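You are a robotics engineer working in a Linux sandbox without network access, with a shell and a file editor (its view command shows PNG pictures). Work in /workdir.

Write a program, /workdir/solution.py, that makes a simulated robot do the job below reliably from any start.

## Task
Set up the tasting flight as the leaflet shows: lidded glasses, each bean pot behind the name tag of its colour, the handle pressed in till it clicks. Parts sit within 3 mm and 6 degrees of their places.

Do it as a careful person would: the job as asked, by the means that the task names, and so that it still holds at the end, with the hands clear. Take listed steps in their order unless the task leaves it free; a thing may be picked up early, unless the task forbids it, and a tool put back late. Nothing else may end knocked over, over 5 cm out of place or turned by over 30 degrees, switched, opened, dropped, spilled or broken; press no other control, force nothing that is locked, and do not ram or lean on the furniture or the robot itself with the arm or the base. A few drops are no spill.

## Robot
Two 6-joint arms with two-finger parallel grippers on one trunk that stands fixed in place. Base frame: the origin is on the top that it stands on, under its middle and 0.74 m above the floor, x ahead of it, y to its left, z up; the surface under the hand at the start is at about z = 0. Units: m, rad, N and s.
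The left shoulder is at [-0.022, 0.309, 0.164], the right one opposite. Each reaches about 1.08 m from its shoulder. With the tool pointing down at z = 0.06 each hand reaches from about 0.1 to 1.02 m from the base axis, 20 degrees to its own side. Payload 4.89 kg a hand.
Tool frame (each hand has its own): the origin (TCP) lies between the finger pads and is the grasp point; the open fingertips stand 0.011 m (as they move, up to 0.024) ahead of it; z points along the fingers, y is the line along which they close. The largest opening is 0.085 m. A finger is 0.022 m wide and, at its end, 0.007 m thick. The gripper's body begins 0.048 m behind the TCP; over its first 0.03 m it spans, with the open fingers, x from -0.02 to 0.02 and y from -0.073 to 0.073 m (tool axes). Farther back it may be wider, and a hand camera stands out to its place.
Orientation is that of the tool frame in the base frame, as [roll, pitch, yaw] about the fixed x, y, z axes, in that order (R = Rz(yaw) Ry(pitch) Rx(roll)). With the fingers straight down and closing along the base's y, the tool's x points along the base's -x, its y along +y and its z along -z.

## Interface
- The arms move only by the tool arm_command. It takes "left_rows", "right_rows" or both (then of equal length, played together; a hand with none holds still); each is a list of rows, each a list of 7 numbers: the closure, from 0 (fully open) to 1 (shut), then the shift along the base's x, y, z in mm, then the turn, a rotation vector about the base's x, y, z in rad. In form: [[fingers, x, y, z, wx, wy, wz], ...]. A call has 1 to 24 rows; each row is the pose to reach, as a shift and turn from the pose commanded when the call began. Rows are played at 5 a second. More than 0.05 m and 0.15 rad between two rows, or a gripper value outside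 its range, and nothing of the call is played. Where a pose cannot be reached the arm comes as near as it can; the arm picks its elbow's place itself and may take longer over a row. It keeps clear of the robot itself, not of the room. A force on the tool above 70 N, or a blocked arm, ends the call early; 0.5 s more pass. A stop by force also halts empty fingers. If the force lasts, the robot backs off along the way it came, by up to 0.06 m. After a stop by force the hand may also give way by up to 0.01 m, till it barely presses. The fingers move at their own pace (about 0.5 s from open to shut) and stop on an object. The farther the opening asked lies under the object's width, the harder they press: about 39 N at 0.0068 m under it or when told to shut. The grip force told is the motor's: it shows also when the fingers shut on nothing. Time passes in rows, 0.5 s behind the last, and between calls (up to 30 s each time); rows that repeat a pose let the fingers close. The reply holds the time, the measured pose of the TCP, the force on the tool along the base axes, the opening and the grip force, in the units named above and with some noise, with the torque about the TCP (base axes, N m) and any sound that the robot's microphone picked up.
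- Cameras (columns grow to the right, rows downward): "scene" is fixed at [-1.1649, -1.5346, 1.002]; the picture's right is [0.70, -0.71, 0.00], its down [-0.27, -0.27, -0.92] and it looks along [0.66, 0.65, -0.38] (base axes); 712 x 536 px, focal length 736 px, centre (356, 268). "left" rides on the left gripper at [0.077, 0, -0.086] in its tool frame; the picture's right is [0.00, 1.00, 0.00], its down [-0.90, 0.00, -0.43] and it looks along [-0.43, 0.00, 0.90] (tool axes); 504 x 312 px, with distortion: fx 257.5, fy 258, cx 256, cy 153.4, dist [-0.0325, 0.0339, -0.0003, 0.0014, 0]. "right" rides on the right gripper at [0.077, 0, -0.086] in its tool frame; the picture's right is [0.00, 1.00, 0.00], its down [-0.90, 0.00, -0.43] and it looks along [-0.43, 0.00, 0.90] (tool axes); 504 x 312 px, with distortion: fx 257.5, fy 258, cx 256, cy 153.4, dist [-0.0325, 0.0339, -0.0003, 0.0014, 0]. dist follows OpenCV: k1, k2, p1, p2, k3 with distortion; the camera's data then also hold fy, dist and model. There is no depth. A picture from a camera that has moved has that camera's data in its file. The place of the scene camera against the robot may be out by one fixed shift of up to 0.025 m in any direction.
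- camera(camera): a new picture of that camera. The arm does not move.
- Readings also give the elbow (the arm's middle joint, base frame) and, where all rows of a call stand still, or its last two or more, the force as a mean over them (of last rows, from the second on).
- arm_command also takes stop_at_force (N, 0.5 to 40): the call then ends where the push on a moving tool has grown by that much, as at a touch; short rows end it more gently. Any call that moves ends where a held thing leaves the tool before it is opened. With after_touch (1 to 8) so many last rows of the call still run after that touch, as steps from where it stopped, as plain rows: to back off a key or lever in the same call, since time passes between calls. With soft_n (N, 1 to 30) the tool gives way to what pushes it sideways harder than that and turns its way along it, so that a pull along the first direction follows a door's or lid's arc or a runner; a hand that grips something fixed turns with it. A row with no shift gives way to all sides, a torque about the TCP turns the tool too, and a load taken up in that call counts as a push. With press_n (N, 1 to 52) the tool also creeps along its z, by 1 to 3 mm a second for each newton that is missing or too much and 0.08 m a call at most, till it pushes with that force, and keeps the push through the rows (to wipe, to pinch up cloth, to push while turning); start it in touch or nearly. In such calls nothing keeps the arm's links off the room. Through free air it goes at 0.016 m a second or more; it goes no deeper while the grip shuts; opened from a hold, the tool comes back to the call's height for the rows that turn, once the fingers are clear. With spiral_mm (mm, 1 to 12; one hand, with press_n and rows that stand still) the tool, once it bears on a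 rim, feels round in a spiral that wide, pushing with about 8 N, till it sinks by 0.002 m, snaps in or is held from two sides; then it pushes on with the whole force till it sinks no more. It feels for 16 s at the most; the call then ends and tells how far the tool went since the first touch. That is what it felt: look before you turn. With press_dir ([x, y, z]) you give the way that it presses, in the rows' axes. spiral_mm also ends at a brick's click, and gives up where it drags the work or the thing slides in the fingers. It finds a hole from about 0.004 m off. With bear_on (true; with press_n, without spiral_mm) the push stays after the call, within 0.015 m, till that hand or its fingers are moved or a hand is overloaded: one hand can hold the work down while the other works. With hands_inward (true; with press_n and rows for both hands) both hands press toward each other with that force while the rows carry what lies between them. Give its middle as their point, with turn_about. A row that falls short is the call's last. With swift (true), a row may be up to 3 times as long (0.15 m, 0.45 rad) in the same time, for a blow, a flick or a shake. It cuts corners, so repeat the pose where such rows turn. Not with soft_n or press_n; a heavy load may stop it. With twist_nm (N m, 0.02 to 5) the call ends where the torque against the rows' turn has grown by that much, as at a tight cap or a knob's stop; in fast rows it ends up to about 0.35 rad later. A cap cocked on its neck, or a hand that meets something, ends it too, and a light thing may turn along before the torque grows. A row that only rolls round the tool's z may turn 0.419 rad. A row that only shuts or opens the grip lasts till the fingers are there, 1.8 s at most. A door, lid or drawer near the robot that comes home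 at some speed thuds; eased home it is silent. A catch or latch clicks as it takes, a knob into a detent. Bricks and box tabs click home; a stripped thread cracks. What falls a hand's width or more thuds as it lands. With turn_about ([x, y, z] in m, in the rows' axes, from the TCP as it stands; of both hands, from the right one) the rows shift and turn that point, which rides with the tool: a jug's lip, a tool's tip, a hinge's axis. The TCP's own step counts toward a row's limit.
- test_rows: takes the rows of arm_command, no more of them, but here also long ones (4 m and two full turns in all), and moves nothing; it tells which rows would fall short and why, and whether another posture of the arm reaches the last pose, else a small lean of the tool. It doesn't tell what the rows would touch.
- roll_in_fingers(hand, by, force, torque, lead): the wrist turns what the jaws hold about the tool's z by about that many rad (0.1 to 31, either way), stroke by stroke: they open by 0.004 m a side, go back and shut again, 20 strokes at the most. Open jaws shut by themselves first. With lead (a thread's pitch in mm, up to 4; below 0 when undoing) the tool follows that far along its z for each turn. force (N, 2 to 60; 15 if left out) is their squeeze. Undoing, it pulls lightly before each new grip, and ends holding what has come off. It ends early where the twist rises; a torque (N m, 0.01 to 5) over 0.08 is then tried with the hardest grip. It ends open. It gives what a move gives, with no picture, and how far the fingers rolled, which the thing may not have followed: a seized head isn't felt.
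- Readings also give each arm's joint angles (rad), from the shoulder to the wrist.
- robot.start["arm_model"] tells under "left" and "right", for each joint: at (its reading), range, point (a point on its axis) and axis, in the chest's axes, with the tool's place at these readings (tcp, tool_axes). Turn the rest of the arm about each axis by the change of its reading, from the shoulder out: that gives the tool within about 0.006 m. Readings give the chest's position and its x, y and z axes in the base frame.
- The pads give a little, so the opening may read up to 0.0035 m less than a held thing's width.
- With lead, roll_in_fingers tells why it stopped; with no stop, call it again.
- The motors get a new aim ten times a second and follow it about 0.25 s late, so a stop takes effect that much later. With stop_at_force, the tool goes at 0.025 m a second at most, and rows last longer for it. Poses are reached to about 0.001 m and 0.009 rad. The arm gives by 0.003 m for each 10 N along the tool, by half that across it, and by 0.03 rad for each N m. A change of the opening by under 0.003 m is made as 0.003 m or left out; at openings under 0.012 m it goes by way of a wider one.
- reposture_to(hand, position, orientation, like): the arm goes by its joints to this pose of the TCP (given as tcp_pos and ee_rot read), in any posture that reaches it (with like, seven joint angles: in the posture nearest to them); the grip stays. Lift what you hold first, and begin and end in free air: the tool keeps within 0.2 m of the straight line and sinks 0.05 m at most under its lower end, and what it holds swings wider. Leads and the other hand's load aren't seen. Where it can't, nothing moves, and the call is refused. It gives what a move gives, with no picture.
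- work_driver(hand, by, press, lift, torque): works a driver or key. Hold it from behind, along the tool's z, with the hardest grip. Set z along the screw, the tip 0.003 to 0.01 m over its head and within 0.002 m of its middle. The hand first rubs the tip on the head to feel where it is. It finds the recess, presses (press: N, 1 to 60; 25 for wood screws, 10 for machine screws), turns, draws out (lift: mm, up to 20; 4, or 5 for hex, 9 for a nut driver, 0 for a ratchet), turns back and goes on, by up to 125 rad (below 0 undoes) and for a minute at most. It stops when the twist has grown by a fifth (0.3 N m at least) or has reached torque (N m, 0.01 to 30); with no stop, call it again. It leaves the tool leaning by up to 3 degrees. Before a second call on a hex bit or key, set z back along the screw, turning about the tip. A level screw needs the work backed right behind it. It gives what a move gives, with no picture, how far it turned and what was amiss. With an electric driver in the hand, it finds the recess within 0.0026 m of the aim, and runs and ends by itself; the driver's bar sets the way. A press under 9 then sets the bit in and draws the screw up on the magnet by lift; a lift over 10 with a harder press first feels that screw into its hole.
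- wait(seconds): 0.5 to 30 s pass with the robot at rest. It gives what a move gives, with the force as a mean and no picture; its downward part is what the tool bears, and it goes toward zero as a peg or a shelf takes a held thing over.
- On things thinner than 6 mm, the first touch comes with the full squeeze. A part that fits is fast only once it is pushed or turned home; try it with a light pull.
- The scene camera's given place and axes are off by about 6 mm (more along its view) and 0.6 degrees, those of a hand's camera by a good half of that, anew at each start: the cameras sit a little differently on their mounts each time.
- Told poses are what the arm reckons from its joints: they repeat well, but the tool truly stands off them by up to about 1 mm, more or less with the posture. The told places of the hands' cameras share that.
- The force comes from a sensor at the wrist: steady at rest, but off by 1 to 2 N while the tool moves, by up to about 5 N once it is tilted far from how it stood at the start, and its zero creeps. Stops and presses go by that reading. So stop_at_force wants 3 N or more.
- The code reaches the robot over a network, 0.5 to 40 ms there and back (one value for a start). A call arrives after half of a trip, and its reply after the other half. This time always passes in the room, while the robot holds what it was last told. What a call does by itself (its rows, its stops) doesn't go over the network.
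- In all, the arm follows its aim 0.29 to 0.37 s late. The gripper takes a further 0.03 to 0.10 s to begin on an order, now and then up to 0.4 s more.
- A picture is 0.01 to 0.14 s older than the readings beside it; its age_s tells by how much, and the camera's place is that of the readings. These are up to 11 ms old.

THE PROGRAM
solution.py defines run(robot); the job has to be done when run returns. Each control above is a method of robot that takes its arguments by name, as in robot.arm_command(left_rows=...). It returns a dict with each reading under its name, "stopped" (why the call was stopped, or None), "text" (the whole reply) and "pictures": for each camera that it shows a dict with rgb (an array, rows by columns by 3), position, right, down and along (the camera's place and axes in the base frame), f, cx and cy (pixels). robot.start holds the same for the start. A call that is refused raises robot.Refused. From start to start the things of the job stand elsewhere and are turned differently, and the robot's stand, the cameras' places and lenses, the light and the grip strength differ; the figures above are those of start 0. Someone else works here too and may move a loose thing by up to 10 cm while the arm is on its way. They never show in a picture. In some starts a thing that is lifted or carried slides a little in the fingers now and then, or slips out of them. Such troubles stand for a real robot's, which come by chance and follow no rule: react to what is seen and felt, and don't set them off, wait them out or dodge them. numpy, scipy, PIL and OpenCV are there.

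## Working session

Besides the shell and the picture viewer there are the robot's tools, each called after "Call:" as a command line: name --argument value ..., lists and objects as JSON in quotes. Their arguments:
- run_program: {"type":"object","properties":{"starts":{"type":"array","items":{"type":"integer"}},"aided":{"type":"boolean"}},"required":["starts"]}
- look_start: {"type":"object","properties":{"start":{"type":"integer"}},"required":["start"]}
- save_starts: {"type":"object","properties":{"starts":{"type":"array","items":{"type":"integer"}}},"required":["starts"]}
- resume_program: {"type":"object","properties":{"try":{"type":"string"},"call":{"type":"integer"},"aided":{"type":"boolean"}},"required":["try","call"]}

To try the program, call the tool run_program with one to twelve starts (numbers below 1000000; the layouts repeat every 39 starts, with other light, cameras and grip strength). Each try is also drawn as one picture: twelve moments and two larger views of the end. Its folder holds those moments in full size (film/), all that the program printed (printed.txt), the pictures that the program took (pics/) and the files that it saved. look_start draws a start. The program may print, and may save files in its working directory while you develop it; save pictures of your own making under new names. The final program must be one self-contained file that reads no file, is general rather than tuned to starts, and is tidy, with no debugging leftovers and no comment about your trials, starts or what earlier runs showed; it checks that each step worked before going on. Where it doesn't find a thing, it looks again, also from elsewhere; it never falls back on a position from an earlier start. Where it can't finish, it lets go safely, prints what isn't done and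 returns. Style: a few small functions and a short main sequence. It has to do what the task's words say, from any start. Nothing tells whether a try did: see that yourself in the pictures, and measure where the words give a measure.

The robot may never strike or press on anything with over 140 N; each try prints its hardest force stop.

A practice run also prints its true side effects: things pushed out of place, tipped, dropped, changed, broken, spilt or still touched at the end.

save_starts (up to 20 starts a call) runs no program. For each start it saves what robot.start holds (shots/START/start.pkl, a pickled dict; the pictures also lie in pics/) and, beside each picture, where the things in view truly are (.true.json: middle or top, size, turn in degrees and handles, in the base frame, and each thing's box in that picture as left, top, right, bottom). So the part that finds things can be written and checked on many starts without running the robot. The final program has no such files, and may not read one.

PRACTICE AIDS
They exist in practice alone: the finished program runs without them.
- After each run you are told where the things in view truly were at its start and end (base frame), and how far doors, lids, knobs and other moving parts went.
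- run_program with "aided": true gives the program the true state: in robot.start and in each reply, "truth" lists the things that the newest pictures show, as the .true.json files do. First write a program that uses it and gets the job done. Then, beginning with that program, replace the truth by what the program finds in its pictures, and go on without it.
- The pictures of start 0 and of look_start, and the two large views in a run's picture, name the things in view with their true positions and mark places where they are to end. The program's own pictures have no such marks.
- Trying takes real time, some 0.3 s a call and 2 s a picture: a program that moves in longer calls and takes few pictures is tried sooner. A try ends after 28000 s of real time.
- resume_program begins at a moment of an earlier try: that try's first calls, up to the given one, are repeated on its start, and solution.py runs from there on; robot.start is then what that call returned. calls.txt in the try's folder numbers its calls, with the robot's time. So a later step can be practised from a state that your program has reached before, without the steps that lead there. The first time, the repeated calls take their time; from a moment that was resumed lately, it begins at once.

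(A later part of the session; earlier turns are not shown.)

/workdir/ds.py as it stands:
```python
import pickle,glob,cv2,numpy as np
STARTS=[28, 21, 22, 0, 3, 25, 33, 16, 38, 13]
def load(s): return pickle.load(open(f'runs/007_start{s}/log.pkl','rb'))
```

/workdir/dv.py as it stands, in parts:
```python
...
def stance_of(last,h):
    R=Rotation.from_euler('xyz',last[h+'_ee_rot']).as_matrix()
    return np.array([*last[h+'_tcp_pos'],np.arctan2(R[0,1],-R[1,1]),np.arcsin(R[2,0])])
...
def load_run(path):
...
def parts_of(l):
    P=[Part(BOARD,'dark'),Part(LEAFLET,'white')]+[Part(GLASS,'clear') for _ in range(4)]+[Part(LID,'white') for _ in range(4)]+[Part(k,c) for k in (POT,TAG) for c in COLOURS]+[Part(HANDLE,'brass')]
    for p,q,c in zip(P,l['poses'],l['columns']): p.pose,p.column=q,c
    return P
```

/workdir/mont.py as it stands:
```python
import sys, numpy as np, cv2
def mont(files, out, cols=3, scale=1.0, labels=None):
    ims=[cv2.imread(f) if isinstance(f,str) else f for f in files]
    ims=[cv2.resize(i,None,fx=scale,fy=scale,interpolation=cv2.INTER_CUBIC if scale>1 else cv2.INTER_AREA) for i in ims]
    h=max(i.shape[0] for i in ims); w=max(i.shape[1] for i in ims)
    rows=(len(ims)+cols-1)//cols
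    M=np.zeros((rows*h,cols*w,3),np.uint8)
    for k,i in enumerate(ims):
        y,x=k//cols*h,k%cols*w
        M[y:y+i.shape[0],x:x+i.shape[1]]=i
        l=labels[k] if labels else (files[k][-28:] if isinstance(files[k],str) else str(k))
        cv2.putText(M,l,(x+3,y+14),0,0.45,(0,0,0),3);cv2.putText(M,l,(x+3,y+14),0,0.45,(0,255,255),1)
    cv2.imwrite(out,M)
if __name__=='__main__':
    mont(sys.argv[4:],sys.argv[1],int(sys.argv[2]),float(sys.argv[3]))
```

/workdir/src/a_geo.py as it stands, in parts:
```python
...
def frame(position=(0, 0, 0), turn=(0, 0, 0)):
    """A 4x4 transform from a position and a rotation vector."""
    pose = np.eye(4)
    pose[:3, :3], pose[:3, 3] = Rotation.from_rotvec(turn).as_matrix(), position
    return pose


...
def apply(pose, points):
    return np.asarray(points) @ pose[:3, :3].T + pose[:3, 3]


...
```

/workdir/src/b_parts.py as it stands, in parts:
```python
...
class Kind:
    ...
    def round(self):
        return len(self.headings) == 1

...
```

Call:
run_program --starts '[2,4,5,6,7,8,9,10,11,12]' --aided true

```text
start 2: the program ran to its end; ended at 482 s after 380 calls; force stops 0; side effects: tf pot1 is still touched; picture: runs/010_start2/film.png
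truly, at the start (base frame, m): flight board middle [0.231, 0.023, 0.011], turned 81.0 degrees; tasting glass middle [0.168, 0.284, 0.03], turned -107.0 degrees; aroma lid middle [0.394, 0.186, 0.014], turned -125.0 degrees; red bean pot middle [0.348, -0.121, 0.016], turned -66.0 degrees; red name tag middle [0.339, -0.302, 0.023], turned -98.0 degrees; tasting glass middle [0.183, 0.369, 0.03], turned -79.0 degrees; aroma lid middle [0.428, 0.274, 0.014], turned -116.0 degrees; orange bean pot middle [0.075, -0.136, 0.016], turned -49.0 degrees; orange name tag middle [0.395, -0.309, 0.023], turned -98.0 degrees; tasting glass middle [0.308, 0.304, 0.03], turned -91.0 degrees; aroma lid middle [0.524, 0.273, 0.014], turned -107.0 degrees; purple bean pot middle [0.186, -0.199, 0.016], turned 12.0 degrees; purple name tag middle [0.348, -0.238, 0.023], turned -98.0 degrees; tasting glass middle [0.276, 0.4, 0.03], turned -118.0 degrees; aroma lid middle [0.453, 0.373, 0.014], turned -111.0 degrees; green bean pot middle [0.127, -0.25, 0.016], turned 27.0 degrees
truly, at the end (base frame, m): flight board middle [0.231, 0.023, 0.011], turned 81.0 degrees; tasting glass middle [0.201, 0.063, 0.042], turned -145.0 degrees; aroma lid middle [0.211, 0.132, 0.029], turned 148.0 degrees; red bean pot middle [0.234, -0.084, 0.029], turned -59.0 degrees; tasting glass middle [0.231, 0.429, 0.024], turned -39.0 degrees; aroma lid middle [0.191, -0.006, 0.079], turned 160.0 degrees; orange bean pot middle [0.247, -0.015, 0.126], turned -27.0 degrees; orange name tag middle [0.395, -0.309, 0.023], turned -98.0 degrees; tasting glass middle [0.19, -0.006, 0.042], turned -175.0 degrees; aroma lid middle [0.201, 0.063, 0.079], turned 159.0 degrees; purple bean pot middle [0.186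, -0.199, 0.016], turned 12.0 degrees; purple name tag middle [0.348, -0.238, 0.023], turned -98.0 degrees; tasting glass middle [0.18, -0.075, 0.042], turned -172.0 degrees; aroma lid middle [0.18, -0.076, 0.079], turned 150.0 degrees; green bean pot middle [0.127, -0.25, 0.016], turned 27.0 degrees; green name tag middle [0.404, -0.246, 0.023], turned -98.0 degrees
[211 p31] TROUBLE glass the glass slipped out of the fingers
[261 p42] TROUBLE glass the glass is nowhere to be seen
[427 p71] SLID
[436 p71] TROUBLE orange pot the orange pot did not go in
[452 p73] TROUBLE orange pot the orange pot did not go in
[469 p75] TROUBLE orange pot the orange pot did not go in
[480 p77] TROUBLE orange pot the left hand did not arrive: stopped in row 3 (left hand): the force on the tool changed by as much as was asked; the co
left ['glass', 'orange pot', 'purple pot', 'green pot', 'red tag', 'orange tag', 'purple tag', 'green tag', 'handle'] real 849 cpu 32 sim 481.6

start 4: the program ran to its end; ended at 765 s after 548 calls; force stops 0; side effects: none; picture: runs/010_start4/film.png
truly, at the start (base frame, m): flight board middle [0.285, 0.066, 0.011], turned -115.0 degrees; tasting glass middle [0.137, 0.255, 0.03], turned -100.0 degrees; aroma lid middle [0.428, 0.309, 0.014], turned -103.0 degrees; red bean pot middle [0.26, -0.19, 0.016], turned 154.0 degrees; red name tag middle [0.325, -0.269, 0.023], turned -100.0 degrees; tasting glass middle [0.18, 0.357, 0.03], turned -64.0 degrees; aroma lid middle [0.445, 0.442, 0.014], turned -102.0 degrees; orange bean pot middle [0.184, -0.16, 0.016], turned -74.0 degrees; orange name tag middle [0.38, -0.279, 0.023], turned -100.0 degrees; tasting glass middle [0.34, 0.334, 0.03], turned -90.0 degrees;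 aroma lid middle [0.496, 0.276, 0.014], turned -111.0 degrees; purple bean pot middle [0.234, -0.272, 0.016], turned -25.0 degrees; purple name tag middle [0.337, -0.206, 0.023], turned -100.0 degrees; tasting glass middle [0.317, 0.46, 0.03], turned -61.0 degrees; aroma lid middle [0.513, 0.418, 0.014], turned -87.0 degrees; green bean pot middle [0.087, -0.109, 0.016], turned -93.0 degrees
truly, at the end (base frame, m): flight board middle [0.278, 0.067, 0.011], turned -116.0 degrees; tasting glass middle [0.357, 0.145, 0.042], turned -127.0 degrees; aroma lid middle [0.295, 0.021, 0.079], turned 156.0 degrees; red bean pot middle [0.308, 0.17, 0.029], turned -172.0 degrees; red name tag middle [0.277, 0.188, 0.035], turned -116.0 degrees; tasting glass middle [0.265, -0.043, 0.042], turned -150.0 degrees; aroma lid middle [0.326, 0.083, 0.079], turned 109.0 degrees; orange bean pot middle [0.277, 0.107, 0.029], turned -24.0 degrees; orange name tag middle [0.246, 0.124, 0.035], turned -116.0 degrees; tasting glass middle [0.295, 0.02, 0.042], turned 169.0 degrees; aroma lid middle [0.264, -0.042, 0.079], turned -148.0 degrees; purple bean pot middle [0.247, 0.043, 0.029], turned 8.0 degrees; purple name tag middle [0.214, 0.06, 0.03], turned -116.0 degrees; tasting glass middle [0.326, 0.083, 0.042], turned 156.0 degrees; aroma lid middle [0.356, 0.145, 0.079], turned -129.0 degrees; green bean pot middle [0.216, -0.02, 0.029], turned -86.0 degrees
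[178 p22] SLID
[423 p58] SLID
[457 p63] SLID
[494 p68] SLID
[528 p71] TROUBLE green pot the green pot is not where it was
[561 p78] SLID
[601 p82] SLID
[635 p88] SLID
[765 p103] TROUBLE handle the right hand did not arrive: it is held up
left [] real 1478 cpu 41 sim 765.0

start 5: the program ran to its end; ended at 34 s after 29 calls; force stops 0; side effects: none; picture: runs/010_start5/film.png
truly, at the start (base frame, m): flight board middle [0.289, 0.153, 0.011], turned -92.0 degrees; tasting glass middle [0.134, 0.276, 0.03], turned -79.0 degrees; aroma lid middle [0.409, 0.394, 0.014], turned 23.0 degrees; red bean pot middle [0.335, -0.071, 0.016], turned -84.0 degrees; red name tag middle [0.445, -0.182, 0.023], turned -84.0 degrees; tasting glass middle [0.239, 0.448, 0.03], turned -91.0 degrees; aroma lid middle [0.401, 0.513, 0.014], turned 13.0 degrees; orange bean pot middle [0.165, -0.1, 0.016], turned 1.0 degrees; orange name tag middle [0.501, -0.176, 0.023], turned -84.0 degrees; tasting glass middle [0.331, 0.411, 0.03], turned -92.0 degrees; aroma lid middle [0.494, 0.419, 0.014], turned -90.0 degrees; purple bean pot middle [0.345, -0.142, 0.016], turned 105.0 degrees; purple name tag middle [0.438, -0.119, 0.023], turned -84.0 degrees; tasting glass middle [0.331, 0.489, 0.03], turned -77.0 degrees; aroma lid middle [0.48, 0.516, 0.014], turned -97.0 degrees; green bean pot middle [0.267, -0.237, 0.016], turned 62.0 degrees
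truly, at the end (base frame, m): flight board middle [0.289, 0.153, 0.011], turned -92.0 degrees; tasting glass middle [0.134, 0.276, 0.03], turned -79.0 degrees; aroma lid middle [0.409, 0.394, 0.014], turned 23.0 degrees; red bean pot middle [0.335, -0.071, 0.016], turned -84.0 degrees; red name tag middle [0.445, -0.182, 0.023], turned -84.0 degrees; aroma lid middle [0.401, 0.513, 0.014], turned 13.0 degrees; orange bean pot middle [0.165, -0.1, 0.016], turned 1.0 degrees; orange name tag middle [0.501, -0.176, 0.023], turned -84.0 degrees; tasting glass middle [0.331, 0.411, 0.03], turned -92.0 degrees; aroma lid middle [0.494, 0.419, 0.014], turned -90.0 degrees; purple bean pot middle [0.345, -0.142, 0.016], turned 105.0 degrees; purple name tag middle [0.438, -0.119, 0.023], turned -84.0 degrees; tasting glass middle [0.331, 0.489, 0.03], turned -77.0 degrees; aroma lid middle [0.48, 0.516, 0.014], turned -97.0 degrees; green bean pot middle [0.267, -0.237, 0.016], turned 62.0 degrees; green name tag middle [0.494, -0.112, 0.023], turned -84.0 degrees
Traceback (most recent call last):
  File "solution.py", line 932, in run
    try: _run(_Spy(robot))
         ~~~~^^^^^^^^^^^^^
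  File "solution.py", line 901, in run
    survey(cell)
    ~~~~~~^^^^^^
  File "solution.py", line 692, in survey
    raise Trouble("the board was not seen clearly")
<run_path>.Trouble: the board was not seen clearly

left ['glass', 'glass', 'glass', 'glass', 'lid', 'lid', 'lid', 'lid', 'red pot', 'orange pot', 'purple pot', 'green pot', 'red tag', 'orange tag', 'purple tag', 'green tag', 'handle'] real 45 cpu 1 sim 33.6

start 6: the program ran to its end; ended at 464 s after 353 calls; force stops 0; side effects: tf pot0 is still touched; picture: runs/010_start6/film.png
truly, at the start (base frame, m): flight board middle [0.253, -0.014, 0.011], turned -75.0 degrees; tasting glass middle [0.196, 0.22, 0.03], turned -89.0 degrees; aroma lid middle [0.409, 0.26, 0.014], turned -84.0 degrees; red bean pot middle [0.291, -0.244, 0.016], turned -92.0 degrees; red name tag middle [0.415, -0.334, 0.023], turned -88.0 degrees; tasting glass middle [0.16, 0.33, 0.03], turned -104.0 degrees; aroma lid middle [0.353, 0.347, 0.014], turned -79.0 degrees; orange bean pot middle [0.21, -0.248, 0.016], turned 12.0 degrees; orange name tag middle [0.471, -0.332, 0.023], turned -88.0 degrees; tasting glass middle [0.323, 0.261, 0.03], turned -59.0 degrees; aroma lid middle [0.503, 0.263, 0.014], turned -91.0 degrees; purple bean pot middle [0.331, -0.359, 0.016], turned 29.0 degrees; purple name tag middle [0.413, -0.27, 0.023], turned -88.0 degrees; tasting glass middle [0.244, 0.33, 0.03], turned -96.0 degrees; aroma lid middle [0.447, 0.378, 0.014], turned -118.0 degrees; green name tag middle [0.469, -0.268, 0.023], turned -88.0 degrees
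truly, at the end (base frame, m): flight board middle [0.243, -0.014, 0.011], turned -74.0 degrees; tasting glass middle [0.288, -0.038, 0.042], turned -73.0 degrees; aroma lid middle [0.25, 0.096, 0.079], turned -113.0 degrees; red bean pot middle [0.196, 0.083, 0.127], turned -32.0 degrees; red name tag middle [0.415, -0.334, 0.023], turned -88.0 degrees; tasting glass middle [0.307, -0.106, 0.042], turned -150.0 degrees; aroma lid middle [0.269, 0.029, 0.079], turned -169.0 degrees; orange bean pot middle [0.21, -0.248, 0.016], turned 12.0 degrees; orange name tag middle [0.471, -0.332, 0.023], turned -88.0 degrees; tasting glass middle [0.269, 0.03, 0.042], turned -12.0 degrees; aroma lid middle [0.288, -0.038, 0.079], turned -151.0 degrees; purple bean pot middle [0.331, -0.359, 0.016], turned 29.0 degrees; purple name tag middle [0.413, -0.27, 0.023], turned -88.0 degrees; tasting glass middle [0.249, 0.096, 0.042], turned 178.0 degrees; aroma lid middle [0.307, -0.105, 0.079], turned 168.0 degrees; green bean pot middle [0.147, -0.285, 0.016], turned 31.0 degrees
[126 p16] TROUBLE glass the glass slipped out of the fingers
[152 p21] TROUBLE glass the glass slipped out of the fingers
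[441 p68] SLID
[461 p68] TROUBLE red pot the red pot did not go in
[463 p68] TROUBLE red pot no room to set the red pot in
[464 p68] TROUBLE red pot no room to set the red pot in
[464 p68] TROUBLE red pot no room to set the red pot in
left ['red pot', 'orange pot', 'purple pot', 'green pot', 'red tag', 'orange tag', 'purple tag', 'green tag', 'handle'] real 817 cpu 29 sim 463.9

start 7: the program ran to its end; ended at 680 s after 534 calls; force stops 0; side effects: none; picture: runs/010_start7/film.png
truly, at the start (base frame, m): flight board middle [0.314, -0.032, 0.011], turned -91.0 degrees; tasting glass middle [0.17, 0.21, 0.03], turned -71.0 degrees; aroma lid middle [0.374, 0.229, 0.014], turned 16.0 degrees; red bean pot middle [0.354, -0.294, 0.016], turned -85.0 degrees; red name tag middle [0.449, -0.356, 0.023], turned -81.0 degrees; tasting glass middle [0.093, 0.153, 0.03], turned -94.0 degrees; aroma lid middle [0.27, 0.313, 0.014], turned -89.0 degrees; orange bean pot middle [0.202, -0.332, 0.016], turned -21.0 degrees; orange name tag middle [0.504, -0.347, 0.023], turned -81.0 degrees; tasting glass middle [0.26, 0.21, 0.03], turned -104.0 degrees; aroma lid middle [0.469, 0.215, 0.014], turned -90.0 degrees; purple bean pot middle [0.282, -0.285, 0.016], turned 25.0 degrees; purple name tag middle [0.438, -0.293, 0.023], turned -81.0 degrees; tasting glass middle [0.157, 0.301, 0.03], turned -120.0 degrees; aroma lid middle [0.366, 0.341, 0.014], turned -50.0 degrees; green bean pot middle [0.35, -0.348, 0.016], turned -177.0 degrees
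truly, at the end (base frame, m): flight board middle [0.313, -0.032, 0.011], turned -92.0 degrees; tasting glass middle [0.35, 0.001, 0.042], turned -73.0 degrees; aroma lid middle [0.352, 0.072, 0.079], turned 13.0 degrees; red bean pot middle [0.299, 0.073, 0.029], turned -43.0 degrees; red name tag middle [0.263, 0.075, 0.03], turned -92.0 degrees; tasting glass middle [0.348, -0.068, 0.042], turned -126.0 degrees; aroma lid middle [0.35, 0.001, 0.079], turned -75.0 degrees; orange bean pot middle [0.296, 0.003, 0.029], turned 101.0 degrees; orange name tag middle [0.26, 0.004, 0.03], turned -92.0 degrees; tasting glass middle [0.352, 0.071, 0.042], turned -105.0 degrees; aroma lid middle [0.347, -0.138, 0.079], turned -121.0 degrees; purple bean pot middle [0.294, -0.067, 0.029], turned 99.0 degrees; purple name tag middle [0.258, -0.065, 0.03], turned -92.0 degrees; tasting glass middle [0.346, -0.139, 0.042], turned -167.0 degrees; aroma lid middle [0.348, -0.069, 0.079], turned -157.0 degrees; green bean pot middle [0.292, -0.137, 0.029], turned -148.0 degrees
[97 p15] TROUBLE glass the left hand did not arrive: stopped in row 6 (left hand): the force on the tool changed by as much as was asked; the commande
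[101 p16] TROUBLE glass the glass is not where it was
[118 p20] SLID
[374 p60] SLID
[410 p65] SLID
[440 p70] SLID
[484 p75] SLID
[617 p98] TROUBLE handle the handle is not where it was
[680 p105] TROUBLE handle the right hand did not arrive: it is held up
left [] real 1277 cpu 43 sim 680.0

start 8: the program ran to its end; ended at 448 s after 376 calls; force stops 0; side effects: tf pot3 is still touched; picture: runs/010_start8/film.png
truly, at the start (base frame, m): flight board middle [0.255, 0.069, 0.011], turned 51.0 degrees; tasting glass middle [0.299, 0.297, 0.03], turned -95.0 degrees; aroma lid middle [0.468, 0.287, 0.014], turned -8.0 degrees; red bean pot middle [0.297, -0.206, 0.016], turned 70.0 degrees; red name tag middle [0.347, -0.304, 0.023], turned -100.0 degrees; tasting glass middle [0.28, 0.42, 0.03], turned -97.0 degrees; aroma lid middle [0.448, 0.41, 0.014], turned 7.0 degrees; orange bean pot middle [0.118, -0.192, 0.016], turned -25.0 degrees; orange name tag middle [0.402, -0.313, 0.023], turned -100.0 degrees; tasting glass middle [0.396, 0.283, 0.03], turned -99.0 degrees; aroma lid middle [0.549, 0.247, 0.014], turned -128.0 degrees; purple bean pot middle [0.231, -0.169, 0.016], turned 3.0 degrees; purple name tag middle [0.357, -0.241, 0.023], turned -100.0 degrees; tasting glass middle [0.348, 0.387, 0.03], turned -97.0 degrees; aroma lid middle [0.55, 0.406, 0.014], turned -70.0 degrees; green bean pot middle [0.277, -0.264, 0.016], turned -154.0 degrees
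truly, at the end (base frame, m): flight board middle [0.255, 0.069, 0.011], turned 51.0 degrees; tasting glass middle [0.206, 0.065, 0.042], turned -165.0 degrees; aroma lid middle [0.205, 0.065, 0.079], turned -137.0 degrees; red bean pot middle [0.203, -0.024, 0.029], turned 45.0 degrees; red name tag middle [0.347, -0.304, 0.023], turned -100.0 degrees; tasting glass middle [0.294, 0.173, 0.042], turned -91.0 degrees; aroma lid middle [0.251, 0.119, 0.079], turned 43.0 degrees; orange bean pot middle [0.247, 0.03, 0.029], turned 12.0 degrees; orange name tag middle [0.402, -0.313, 0.023], turned -100.0 degrees; tasting glass middle [0.25, 0.119, 0.042], turned -65.0 degrees; aroma lid middle [0.295, 0.173, 0.079], turned -122.0 degrees; purple bean pot middle [0.291, 0.084, 0.029], turned 23.0 degrees; purple name tag middle [0.357, -0.241, 0.023], turned -100.0 degrees; tasting glass middle [0.161, 0.01, 0.042], turned -151.0 degrees; aroma lid middle [0.161, 0.01, 0.079], turned -123.0 degrees; green bean pot middle [0.34, 0.137, 0.128], turned -149.0 degrees
[398 p71] SLID
[444 p81] SLID
[446 p81] TROUBLE green pot the left hand did not arrive: stopped in row 5 (left hand): the force on the tool changed by as much as was asked; the com
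[448 p81] TROUBLE green pot no room to set the green pot in
[448 p81] TROUBLE green pot no room to set the green pot in
[448 p81] TROUBLE green pot no room to set the green pot in
left ['green pot', 'red tag', 'orange tag', 'purple tag', 'green tag', 'handle'] real 773 cpu 34 sim 447.7

start 9: the program ran to its end; ended at 31 s after 29 calls; force stops 0; side effects: none; picture: runs/010_start9/film.png
truly, at the start (base frame, m): flight board middle [0.21, 0.083, 0.011], turned 68.0 degrees; tasting glass middle [0.262, 0.314, 0.03], turned -92.0 degrees; aroma lid middle [0.41, 0.195, 0.014], turned -78.0 degrees; red bean pot middle [0.335, -0.16, 0.016], turned -108.0 degrees; red name tag middle [0.381, -0.268, 0.023], turned -98.0 degrees; tasting glass middle [0.267, 0.43, 0.03], turned -70.0 degrees; aroma lid middle [0.509, 0.461, 0.014], turned 166.0 degrees; orange bean pot middle [0.204, -0.175, 0.016], turned 26.0 degrees; orange name tag middle [0.436, -0.276, 0.023], turned -98.0 degrees; tasting glass middle [0.403, 0.336, 0.03], turned -116.0 degrees; aroma lid middle [0.522, 0.279, 0.014], turned -113.0 degrees; purple bean pot middle [0.307, -0.307, 0.016], turned 27.0 degrees; purple name tag middle [0.39, -0.205, 0.023], turned -98.0 degrees; tasting glass middle [0.407, 0.435, 0.03], turned -126.0 degrees; aroma lid middle [0.491, 0.369, 0.014], turned -108.0 degrees; green bean pot middle [0.241, -0.248, 0.016], turned 82.0 degrees
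truly, at the end (base frame, m): flight board middle [0.21, 0.083, 0.011], turned 68.0 degrees; tasting glass middle [0.262, 0.314, 0.03], turned -92.0 degrees; aroma lid middle [0.41, 0.195, 0.014], turned -78.0 degrees; red bean pot middle [0.335, -0.16, 0.016], turned -108.0 degrees; tasting glass middle [0.267, 0.43, 0.03], turned -70.0 degrees; aroma lid middle [0.509, 0.461, 0.014], turned 166.0 degrees; orange bean pot middle [0.204, -0.175, 0.016], turned 26.0 degrees; tasting glass middle [0.403, 0.336, 0.03], turned -116.0 degrees; aroma lid middle [0.522, 0.279, 0.014], turned -113.0 degrees; purple bean pot middle [0.307, -0.307, 0.016], turned 27.0 degrees; tasting glass middle [0.407, 0.435, 0.03], turned -126.0 degrees; aroma lid middle [0.491, 0.369, 0.014], turned -108.0 degrees; green bean pot middle [0.241, -0.248, 0.016], turned 82.0 degrees; carry handle middle [0.488, 0.052, 0.085], turned -98.0 degrees
Traceback (most recent call last):
  File "solution.py", line 932, in run
    try: _run(_Spy(robot))
         ~~~~^^^^^^^^^^^^^
  File "solution.py", line 901, in run
    survey(cell)
    ~~~~~~^^^^^^
  File "solution.py", line 692, in survey
    raise Trouble("the board was not seen clearly")
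<run_path>.Trouble: the board was not seen clearly

left ['glass', 'glass', 'glass', 'glass', 'lid', 'lid', 'lid', 'lid', 'red pot', 'orange pot', 'purple pot', 'green pot', 'red tag', 'orange tag', 'purple tag', 'green tag', 'handle'] real 42 cpu 2 sim 31.3

start 10: the program ran to its end; ended at 596 s after 441 calls; force stops 0; side effects: tf pot3 is still touched; picture: runs/010_start10/film.png
truly, at the start (base frame, m): flight board middle [0.299, -0.001, 0.011], turned -97.0 degrees; tasting glass middle [0.124, 0.194, 0.03], turned -81.0 degrees; aroma lid middle [0.399, 0.255, 0.014], turned -93.0 degrees; red bean pot middle [0.293, -0.253, 0.016], turned -95.0 degrees; red name tag middle [0.393, -0.313, 0.023], turned -88.0 degrees; tasting glass middle [0.136, 0.303, 0.03], turned -122.0 degrees; aroma lid middle [0.303, 0.381, 0.014], turned -96.0 degrees; orange bean pot middle [0.116, -0.121, 0.016], turned -2.0 degrees; orange name tag middle [0.449, -0.312, 0.023], turned -88.0 degrees; tasting glass middle [0.315, 0.284, 0.03], turned -64.0 degrees; aroma lid middle [0.477, 0.253, 0.014], turned -84.0 degrees; purple bean pot middle [0.318, -0.348, 0.016], turned 16.0 degrees; purple name tag middle [0.391, -0.249, 0.023], turned -88.0 degrees; tasting glass middle [0.211, 0.233, 0.03], turned -88.0 degrees; aroma lid middle [0.464, 0.416, 0.014], turned -82.0 degrees; green bean pot middle [0.159, -0.249, 0.016], turned 77.0 degrees
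truly, at the end (base frame, m): flight board middle [0.298, -0.003, 0.011], turned -98.0 degrees; tasting glass middle [0.329, -0.042, 0.042], turned -89.0 degrees; aroma lid middle [0.348, 0.097, 0.079], turned -116.0 degrees; red bean pot middle [0.295, 0.104, 0.029], turned -60.0 degrees; red name tag middle [0.393, -0.313, 0.023], turned -88.0 degrees; tasting glass middle [0.339, 0.027, 0.042], turned -156.0 degrees; aroma lid middle [0.329, -0.042, 0.079], turned 167.0 degrees; orange bean pot middle [0.285, 0.034, 0.029], turned 95.0 degrees; orange name tag middle [0.449, -0.312, 0.023], turned -88.0 degrees; tasting glass middle [0.32, -0.112, 0.042], turned -147.0 degrees; aroma lid middle [0.32, -0.112, 0.079], turned -124.0 degrees; purple bean pot middle [0.276, -0.035, 0.029], turned 50.0 degrees; purple name tag middle [0.391, -0.249, 0.023], turned -88.0 degrees; tasting glass middle [0.348, 0.096, 0.042], turned -112.0 degrees; aroma lid middle [0.339, 0.027, 0.079], turned 165.0 degrees; green bean pot middle [0.267, -0.104, 0.128], turned 157.0 degrees
[142 p20] TROUBLE glass the glass is not where it was
[146 p21] TROUBLE glass the glass is not where it was
[400 p60] SLID
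[477 p70] SLID
[500 p73] TROUBLE green pot the green pot is not where it was
[524 p78] TROUBLE green pot the green pot is not where it was
[548 p83] TROUBLE green pot the green pot is not where it was
[586 p90] SLID
[594 p90] TROUBLE green pot the green pot did not go in
left ['green pot', 'red tag', 'orange tag', 'purple tag', 'green tag', 'handle'] real 1063 cpu 38 sim 595.9

start 11: the program ran to its end; ended at 691 s after 551 calls; force stops 0; side effects: none; picture: runs/010_start11/film.png
truly, at the start (base frame, m): flight board middle [0.263, -0.065, 0.011], turned 67.0 degrees; tasting glass middle [0.21, 0.168, 0.03], turned -60.0 degrees; aroma lid middle [0.383, 0.238, 0.014], turned -61.0 degrees; red bean pot middle [0.393, -0.3, 0.016], turned -41.0 degrees; red name tag middle [0.474, -0.342, 0.023], turned -79.0 degrees; tasting glass middle [0.1, 0.21, 0.03], turned -103.0 degrees; orange bean pot middle [0.288, -0.317, 0.016], turned -23.0 degrees; orange name tag middle [0.529, -0.332, 0.023], turned -79.0 degrees; tasting glass middle [0.283, 0.221, 0.03], turned -90.0 degrees; aroma lid middle [0.56, 0.146, 0.014], turned -99.0 degrees; purple bean pot middle [0.415, -0.396, 0.016], turned 41.0 degrees; purple name tag middle [0.462, -0.279, 0.023], turned -79.0 degrees; tasting glass middle [0.241, 0.331, 0.03], turned -85.0 degrees; aroma lid middle [0.466, 0.247, 0.014], turned 76.0 degrees; green bean pot middle [0.249, -0.392, 0.016], turned 66.0 degrees; green name tag middle [0.517, -0.269, 0.023], turned -79.0 degrees
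truly, at the end (base frame, m): flight board middle [0.262, -0.065, 0.011], turned 67.0 degrees; tasting glass middle [0.188, -0.147, 0.042], turned -128.0 degrees; aroma lid middle [0.188, -0.148, 0.079], turned -83.0 degrees; red bean pot middle [0.238, -0.169, 0.029], turned -64.0 degrees; red name tag middle [0.272, -0.183, 0.03], turned 67.0 degrees; tasting glass middle [0.27, 0.045, 0.042], turned -126.0 degrees; aroma lid middle [0.215, -0.083, 0.079], turned 151.0 degrees; orange bean pot middle [0.265, -0.104, 0.029], turned -58.0 degrees; orange name tag middle [0.299, -0.118, 0.03], turned 67.0 degrees; tasting glass middle [0.216, -0.083, 0.042], turned -172.0 degrees; aroma lid middle [0.27, 0.046, 0.079], turned -153.0 degrees; purple bean pot middle [0.292, -0.04, 0.029], turned 11.0 degrees; purple name tag middle [0.326, -0.054, 0.03], turned 67.0 degrees; tasting glass middle [0.243, -0.019, 0.042], turned -138.0 degrees; aroma lid middle [0.243, -0.019, 0.079], turned 9.0 degrees; green bean pot middle [0.319, 0.025, 0.029], turned 56.0 degrees
[135 p22] SLID
[390 p58] SLID
[636 p96] TROUBLE handle the handle is not where it was
[654 p101] TROUBLE handle the handle is not where it was
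[673 p106] TROUBLE handle the handle is not where it was
[691 p111] TROUBLE handle the handle is not where it was
left ['handle'] real 1221 cpu 47 sim 691.2

start 12: the program ran to its end; ended at 74 s after 60 calls; force stops 0; side effects: none; picture: runs/010_start12/film.png
truly, at the start (base frame, m): flight board middle [0.271, -0.045, 0.011], turned -79.0 degrees; tasting glass middle [0.095, 0.062, 0.03], turned -89.0 degrees; aroma lid middle [0.251, 0.245, 0.014], turned 23.0 degrees; red bean pot middle [0.321, -0.279, 0.016], turned -88.0 degrees; red name tag middle [0.399, -0.338, 0.023], turned -77.0 degrees; tasting glass middle [0.037, 0.258, 0.03], turned -86.0 degrees; aroma lid middle [0.235, 0.361, 0.014], turned -59.0 degrees; orange name tag middle [0.453, -0.325, 0.023], turned -77.0 degrees; tasting glass middle [0.158, 0.173, 0.03], turned -42.0 degrees; aroma lid middle [0.339, 0.221, 0.014], turned -90.0 degrees; purple bean pot middle [0.321, -0.367, 0.016], turned 10.0 degrees; purple name tag middle [0.384, -0.275, 0.023], turned -77.0 degrees; tasting glass middle [0.118, 0.278, 0.03], turned -71.0 degrees; aroma lid middle [0.347, 0.337, 0.014], turned -73.0 degrees; green name tag middle [0.439, -0.263, 0.023], turned -77.0 degrees; carry handle middle [0.385, 0.0, 0.085], turned -77.0 degrees
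truly, at the end (base frame, m): flight board middle [0.271, -0.045, 0.011], turned -79.0 degrees; tasting glass middle [0.095, 0.062, 0.03], turned -89.0 degrees; aroma lid middle [0.251, 0.245, 0.014], turned 23.0 degrees; red bean pot middle [0.321, -0.279, 0.016], turned -88.0 degrees; red name tag middle [0.399, -0.338, 0.023], turned -77.0 degrees; tasting glass middle [0.037, 0.258, 0.03], turned -86.0 degrees; aroma lid middle [0.235, 0.361, 0.014], turned -59.0 degrees; orange bean pot middle [0.12, -0.216, 0.016], turned 1.0 degrees; orange name tag middle [0.453, -0.325, 0.023], turned -77.0 degrees; tasting glass middle [0.158, 0.173, 0.03], turned -42.0 degrees; aroma lid middle [0.339, 0.221, 0.014], turned -90.0 degrees; purple bean pot middle [0.321, -0.367, 0.016], turned 10.0 degrees; purple name tag middle [0.384, -0.275, 0.023], turned -77.0 degrees; tasting glass middle [0.118, 0.278, 0.03], turned -71.0 degrees; aroma lid middle [0.347, 0.337, 0.014], turned -73.0 degrees; green bean pot middle [0.237, -0.336, 0.016], turned 107.0 degrees
Traceback (most recent call last):
  File "solution.py", line 932, in run
    try: _run(_Spy(robot))
         ~~~~^^^^^^^^^^^^^
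  File "solution.py", line 901, in run
    survey(cell)
    ~~~~~~^^^^^^
  File "solution.py", line 692, in survey
    raise Trouble("the board was not seen clearly")
<run_path>.Trouble: the board was not seen clearly

left ['glass', 'glass', 'glass', 'glass', 'lid', 'lid', 'lid', 'lid', 'red pot', 'orange pot', 'purple pot', 'green pot', 'red tag', 'orange tag', 'purple tag', 'green tag', 'handle'] real 97 cpu 3 sim 73.7
```

```bash
cd /workdir && cat > t15.py <<'E'
from dv import *
import sys
run=sys.argv[1]
for s in sys.argv[2:]:
    D=pickle.load(open(f'runs/{run}_start{s}/log.pkl','rb')); L=D['log']; out=[]
    for i,l in enumerate(L):
        if l['load'] is None or not l['truth'] or L[i-1]['load'] is not None: continue
        p=parts_of(l)[l['load']]; h=l['hand']
        tool=frame(l['last'][h+'_tcp_pos'],Rotation.from_euler('xyz',l['last'][h+'_ee_rot']).as_rotvec())
        c=apply(tool@l['grip'],[0,0,p.kind.size[2]/2]); T=[t for t in l['truth'] if p.kind.name in t['name']]
        if not T: out.append(f'{p.kind.name[0]}?'); continue
        t=min(T,key=lambda t:norm(t['centre']-c)); d=(t['centre']-c)*1000; dt=tool[:3,:3].T@d
        out.append(f"{p.kind.name[0]}"+(f"[p{i} x{dt[0]:.0f} y{dt[1]:.0f} z{dt[2]:.0f} tilt{stance_of(l['last'],h)[4]:.2f}]" if norm(d)>1.9 else ''))
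    print(s,' '.join(out))
    C=D['calls']
    for j,(n,k,r) in enumerate(C):
        if 'left the tool' in str(r['stopped']):
            h=[x for x in k if x.endswith('rows')][0][:-5]
            for n2,k2,r2 in C[j-2:j+1]: print('    ',n2,r2['time'],len(k2[h+'_rows']),r2[h+'_tcp_pos'],r2[h+'_grip_width'],str(r2['stopped'])[:30],r2.get('heard'))
print(L[20]['truth'][1])
E
python3 t15.py 010 2 4 6 7 8 10 11
```

```text
2 g g g l l l l p p
     31 208.1 2 [0.1842, 0.3653, 0.0459] 0.0724 None None
     31 209.8 4 [0.1843, 0.3651, 0.0459] 0.0476 None None
     31 211.4 6 [0.1845, 0.3651, 0.1263] 0.0088 stopped in row 6 (right hand): None
4 g g[p21 x-1 y-0 z5 tilt0.00] g g l l l l p p p p[p76 x-1 y-0 z3 tilt0.00] t[p81 x-1 y0 z6 tilt-0.00] t[p86 x-2 y0 z-1 tilt-0.01] t t[p96 x-71 y0 z99 tilt0.01] h?
6 g g g g l l l l p
     16 122.3 2 [0.2428, 0.3306, 0.0433] 0.0721 None None
     16 124.0 4 [0.2428, 0.3305, 0.0436] 0.0481 None None
     16 125.7 6 [0.2429, 0.3309, 0.1235] 0.0041 stopped in row 6 (right hand): None
     21 148.1 2 [0.2424, 0.3211, 0.0429] 0.0721 None None
     21 150.0 4 [0.2425, 0.3211, 0.043] 0.0481 None None
     21 151.5 6 [0.2428, 0.3218, 0.1179] 0.0 stopped in row 5 (right hand): None
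7 g g g g l l l l p p p p t t t t[p93 x-70 y-1 z99 tilt-0.00] h?
8 g g g g l l l l p p p p
10 g g g g l l l l p p p[p68 x2 y0 z-0 tilt-0.14] p
11 g g[p21 x-0 y0 z3 tilt-0.00] g g l l l l p p p p t t[p81 x-1 y0 z4 tilt0.00] t t[p91 x-69 y1 z100 tilt0.00]
{'name': 'tasting glass', 'centre': [0.188, -0.147, 0.042], 'size': [0.048, 0.048, 0.06], 'yaw': -128.0, 'tilt': 0, 'foot_top_z': [0.012, 0.072]}
```

```bash
cd /workdir && for s in 5 9 12; do cat runs/010_start$s/notes.txt; done; grep -h calibrated runs/010_start{2,4,6,7,8,10,11}/notes.txt | awk '{printf $4" "}'; echo; for s in 4 7; do grep -A12 "confirm handle" runs/010_start$s/notes.txt | tail -9 | cut -c1-260; done; grep "confirm handle" runs/010_start11/notes.txt
```

```text
[34 p7] calibrated 0.252
[31 p7] calibrated 0.376
[33 p7] calibrated 0.837
[74 p14] calibrated 0.246
0.823 0.858 0.873 0.852 0.873 0.864 0.872 0.863 0.856 0.873 0.865 0.864 0.899 0.886 
[737 p103] load (np.float64(0.53), [-0.4, 0.4, -0.3], np.float64(0.001)) (np.float64(0.66), [0.2, 1.4, -6.0], np.float64(0.001)) (np.float64(0.68), [-1.3, -1.7, -6.8], np.float64(0.025))
[737 p103] board 0.728 [ 0.1762 -0.0956] -0.0022
[741 p103] down True [-0.1724  0.0611  3.1964] [ 0.0034 -0.0045 -0.0002] [ 0.3101  0.051   0.1641 -2.0208  0.    ]
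[758 p103] spiral  [-0.6724  0.4611  2.7964] [4.7, -1.1, 4.4]
[761 p103] pressed True [ -0.4724   0.2611 -30.1036] [5.1, -1.3, 9.7] , -0.3549, 0.581]
right joints allow a turn about the tool's z of: [3.316, -2.793]
chest position: [0.0, 0.0, 0.1639]
chest axes: [[1.0, 0.0, 0.0001], [0.0, 1.0, 0.0], [-0.0001, 0.0, 1.0]]
heard: snap
[651 p105] load (np.float64(0.46), [0.4, 0.6, -0.2], np.float64(0.001)) (np.float64(0.64), [0.6, 1.9, -6.6], np.float64(0.0)) (np.float64(0.64), [0.5, 0.7, -6.8], np.float64(0.008))
[651 p105] board 0.71 [ 0.297  -0.0201] -0.00254
[656 p105] down True [0.316  0.3554 3.9002] [0.0041 0.0035 0.0001] [ 0.3509 -0.033   0.163  -1.5921  0.    ]
[673 p105] spiral  [-1.584   1.8554  1.7002] [-0.8, -0.1, 5.5]
[676 p105] pressed True [ -2.084    2.1554 -29.1998] [-2.6, 0.9, 15.3] 0.3929, 0.5871]
right joints allow a turn about the tool's z of: [3.84, -2.094]
chest position: [0.0001, -0.0, 0.164]
chest axes: [[1.0, 0.0, 0.0002], [0.0, 1.0, 0.0], [-0.0002, 0.0, 1.0]]
heard: snap
[632 p95] confirm handle 0.68 [ 0.512  -0.7717] -0.00358 [ 0.4711 -0.0043  0.2438  1.766   0.003 ]
[636 p96] confirm handle 0.503 [0.929 0.149] 0.00896 [ 0.4714 -0.005   0.1651  1.758   0.002 ]
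[650 p100] confirm handle 0.68 [-0.4614  0.8229] 0.000997 [ 0.4709 -0.0055  0.2436 -1.374   0.007 ]
[654 p101] confirm handle 0.506 [0.2019 0.0718] -0.00491 [ 0.4712 -0.004   0.1653 -1.382  -0.004 ]
[669 p105] confirm handle 0.707 [ 0.543  -0.4873] -0.00294 [ 0.4717 -0.005   0.2444  1.763   0.    ]
[673 p106] confirm handle 0.503 [0.7411 0.3625] 0.0102 [ 0.4722 -0.005   0.1645  1.762   0.002 ]
[687 p110] confirm handle 0.668 [-0.5342  0.3554] 0.00261 [ 0.4712 -0.0053  0.2437 -1.377  -0.002 ]
[691 p111] confirm handle 0.539 [0.0662 0.6329] -0.00534 [ 0.4711 -0.0047  0.1649 -1.375  -0.002 ]
```

```bash
cd /workdir && sed -i 's/_NOTES.append(" ".join(\(.*\)))$/_NOTES.append(" ".join(\1).replace("np.float64", ""))/' src/z_dev.py; sed 's/np.float64//g' runs/010_start4/notes.txt | awk '/ p8[1-9]\]/' | grep -v "board" | cut -c1-200; python3 - <<'E'
from dv import *
for s in (4,):
    C=pickle.load(open(f'runs/010_start{s}/log.pkl','rb'))['calls']
    for n,k,r in C[-6:]: print(r['time'],len(k['right_rows']),round(k['right_rows'][0][0],2),r['right_tcp_pos'],r['right_grip_width'],r['right_ft_force'],str(r['stopped'])[:60],r.get('heard'))
V=load_run('runs/010_start4'); W=load_run('runs/010_start2')
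mont([v.raw[...,::-1] for v in (V[81],V[82],V[83],V[87],V[88],W[31],W[32],W[33])]+[cv2.resize(cv2.imread(sorted(glob.glob('runs/010_start4/film/*'))[-1]),(414,312))],'v/a.png',3)
E
```

```text
[592 p81] confirm red tag 0.909 [-0.1313 -0.0109] 0.00247 [ 0.3251 -0.2692  0.0505 -1.754   0.005 ]
[595 p81] shut 0.0041 [-0.1959 -0.5551 -0.8595] [ 0.0019 -0.0009  0.0052]
[601 p82] load ((0.6), [-0.3, -0.4, -0.0], (0.0)) ((0.74), [0.6, 1.9, -19.0], (0.0)) ((0.74), [-0.4, -0.3, -24.3], (0.058))
[601 p82] SLID
[605 p83] load ((0.74), [0.1, 0.0, 0.0], (0.0)) ((0.74), [-0.2, -0.7, 11.5], (0.0)) ((0.74), [-0.5, -1.3, 10.9], (0.098))
[609 p83] down False [-0.7387  0.0346 -1.6166] [-0.0056 -0.0046  0.0042] [ 0.2772  0.1811  0.0735 -2.0242 -0.    ]
[612 p84] check 0.86 [-1.1118 -2.0211]
[617 p85] confirm orange tag 0.929 [-0.7258 -0.452 ] 0.0113 [ 0.3811 -0.2794  0.1282 -1.764  -0.002 ]
[621 p86] confirm orange tag 0.984 [0.1885 0.6489] -0.00621 [ 0.3796 -0.2796  0.0508 -1.756   0.002 ]
[624 p86] shut 0.0041 [0.0968 0.5478 0.4405] [-0.0037  0.0023  0.0034]
[630 p87] load ((0.68), [0.2, 1.0, 0.0], (0.0)) ((0.8), [2.4, 5.7, -10.6], (0.0)) ((0.78), [2.7, 6.2, -11.6], (0.028))
[635 p88] load ((0.72), [0.3, 0.5, -0.0], (0.0)) ((0.87), [2.3, 4.4, -17.2], (0.0)) ((0.86), [2.0, 3.8, -17.3], (0.039))
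[635 p88] SLID
[640 p88] down False [-0.0497 -0.2207 -3.2823] [-0.0029  0.0032 -0.0015] [ 0.2454  0.1154  0.073  -2.0236  0.    ]
[643 p89] check 0.898 [-1.5921 -3.2198]
738.3 3 1.0 [0.3102, 0.0511, 0.1849] 0.0216 [1.2, 0.4, -1.0] None None
741.3 12 1.0 [0.3099, 0.0511, 0.1673] 0.0216 [0.0, -0.6, -0.7] stopped in row 12 (right hand): the force on the tool change None
758.5 3 1.0 [0.3094, 0.0515, 0.1669] 0.0216 [4.7, -1.1, 4.4] None None
761.2 10 1.0 [0.3096, 0.0513, 0.134] 0.0187 [5.1, -1.3, 9.7] None snap
763.2 4 0.64 [0.3097, 0.0513, 0.134] 0.0305 [-0.6, 0.2, 0.4] None None
765.0 6 0.64 [0.3072, 0.0506, 0.2094] 0.0305 [0.4, -0.5, -0.6] None None
```

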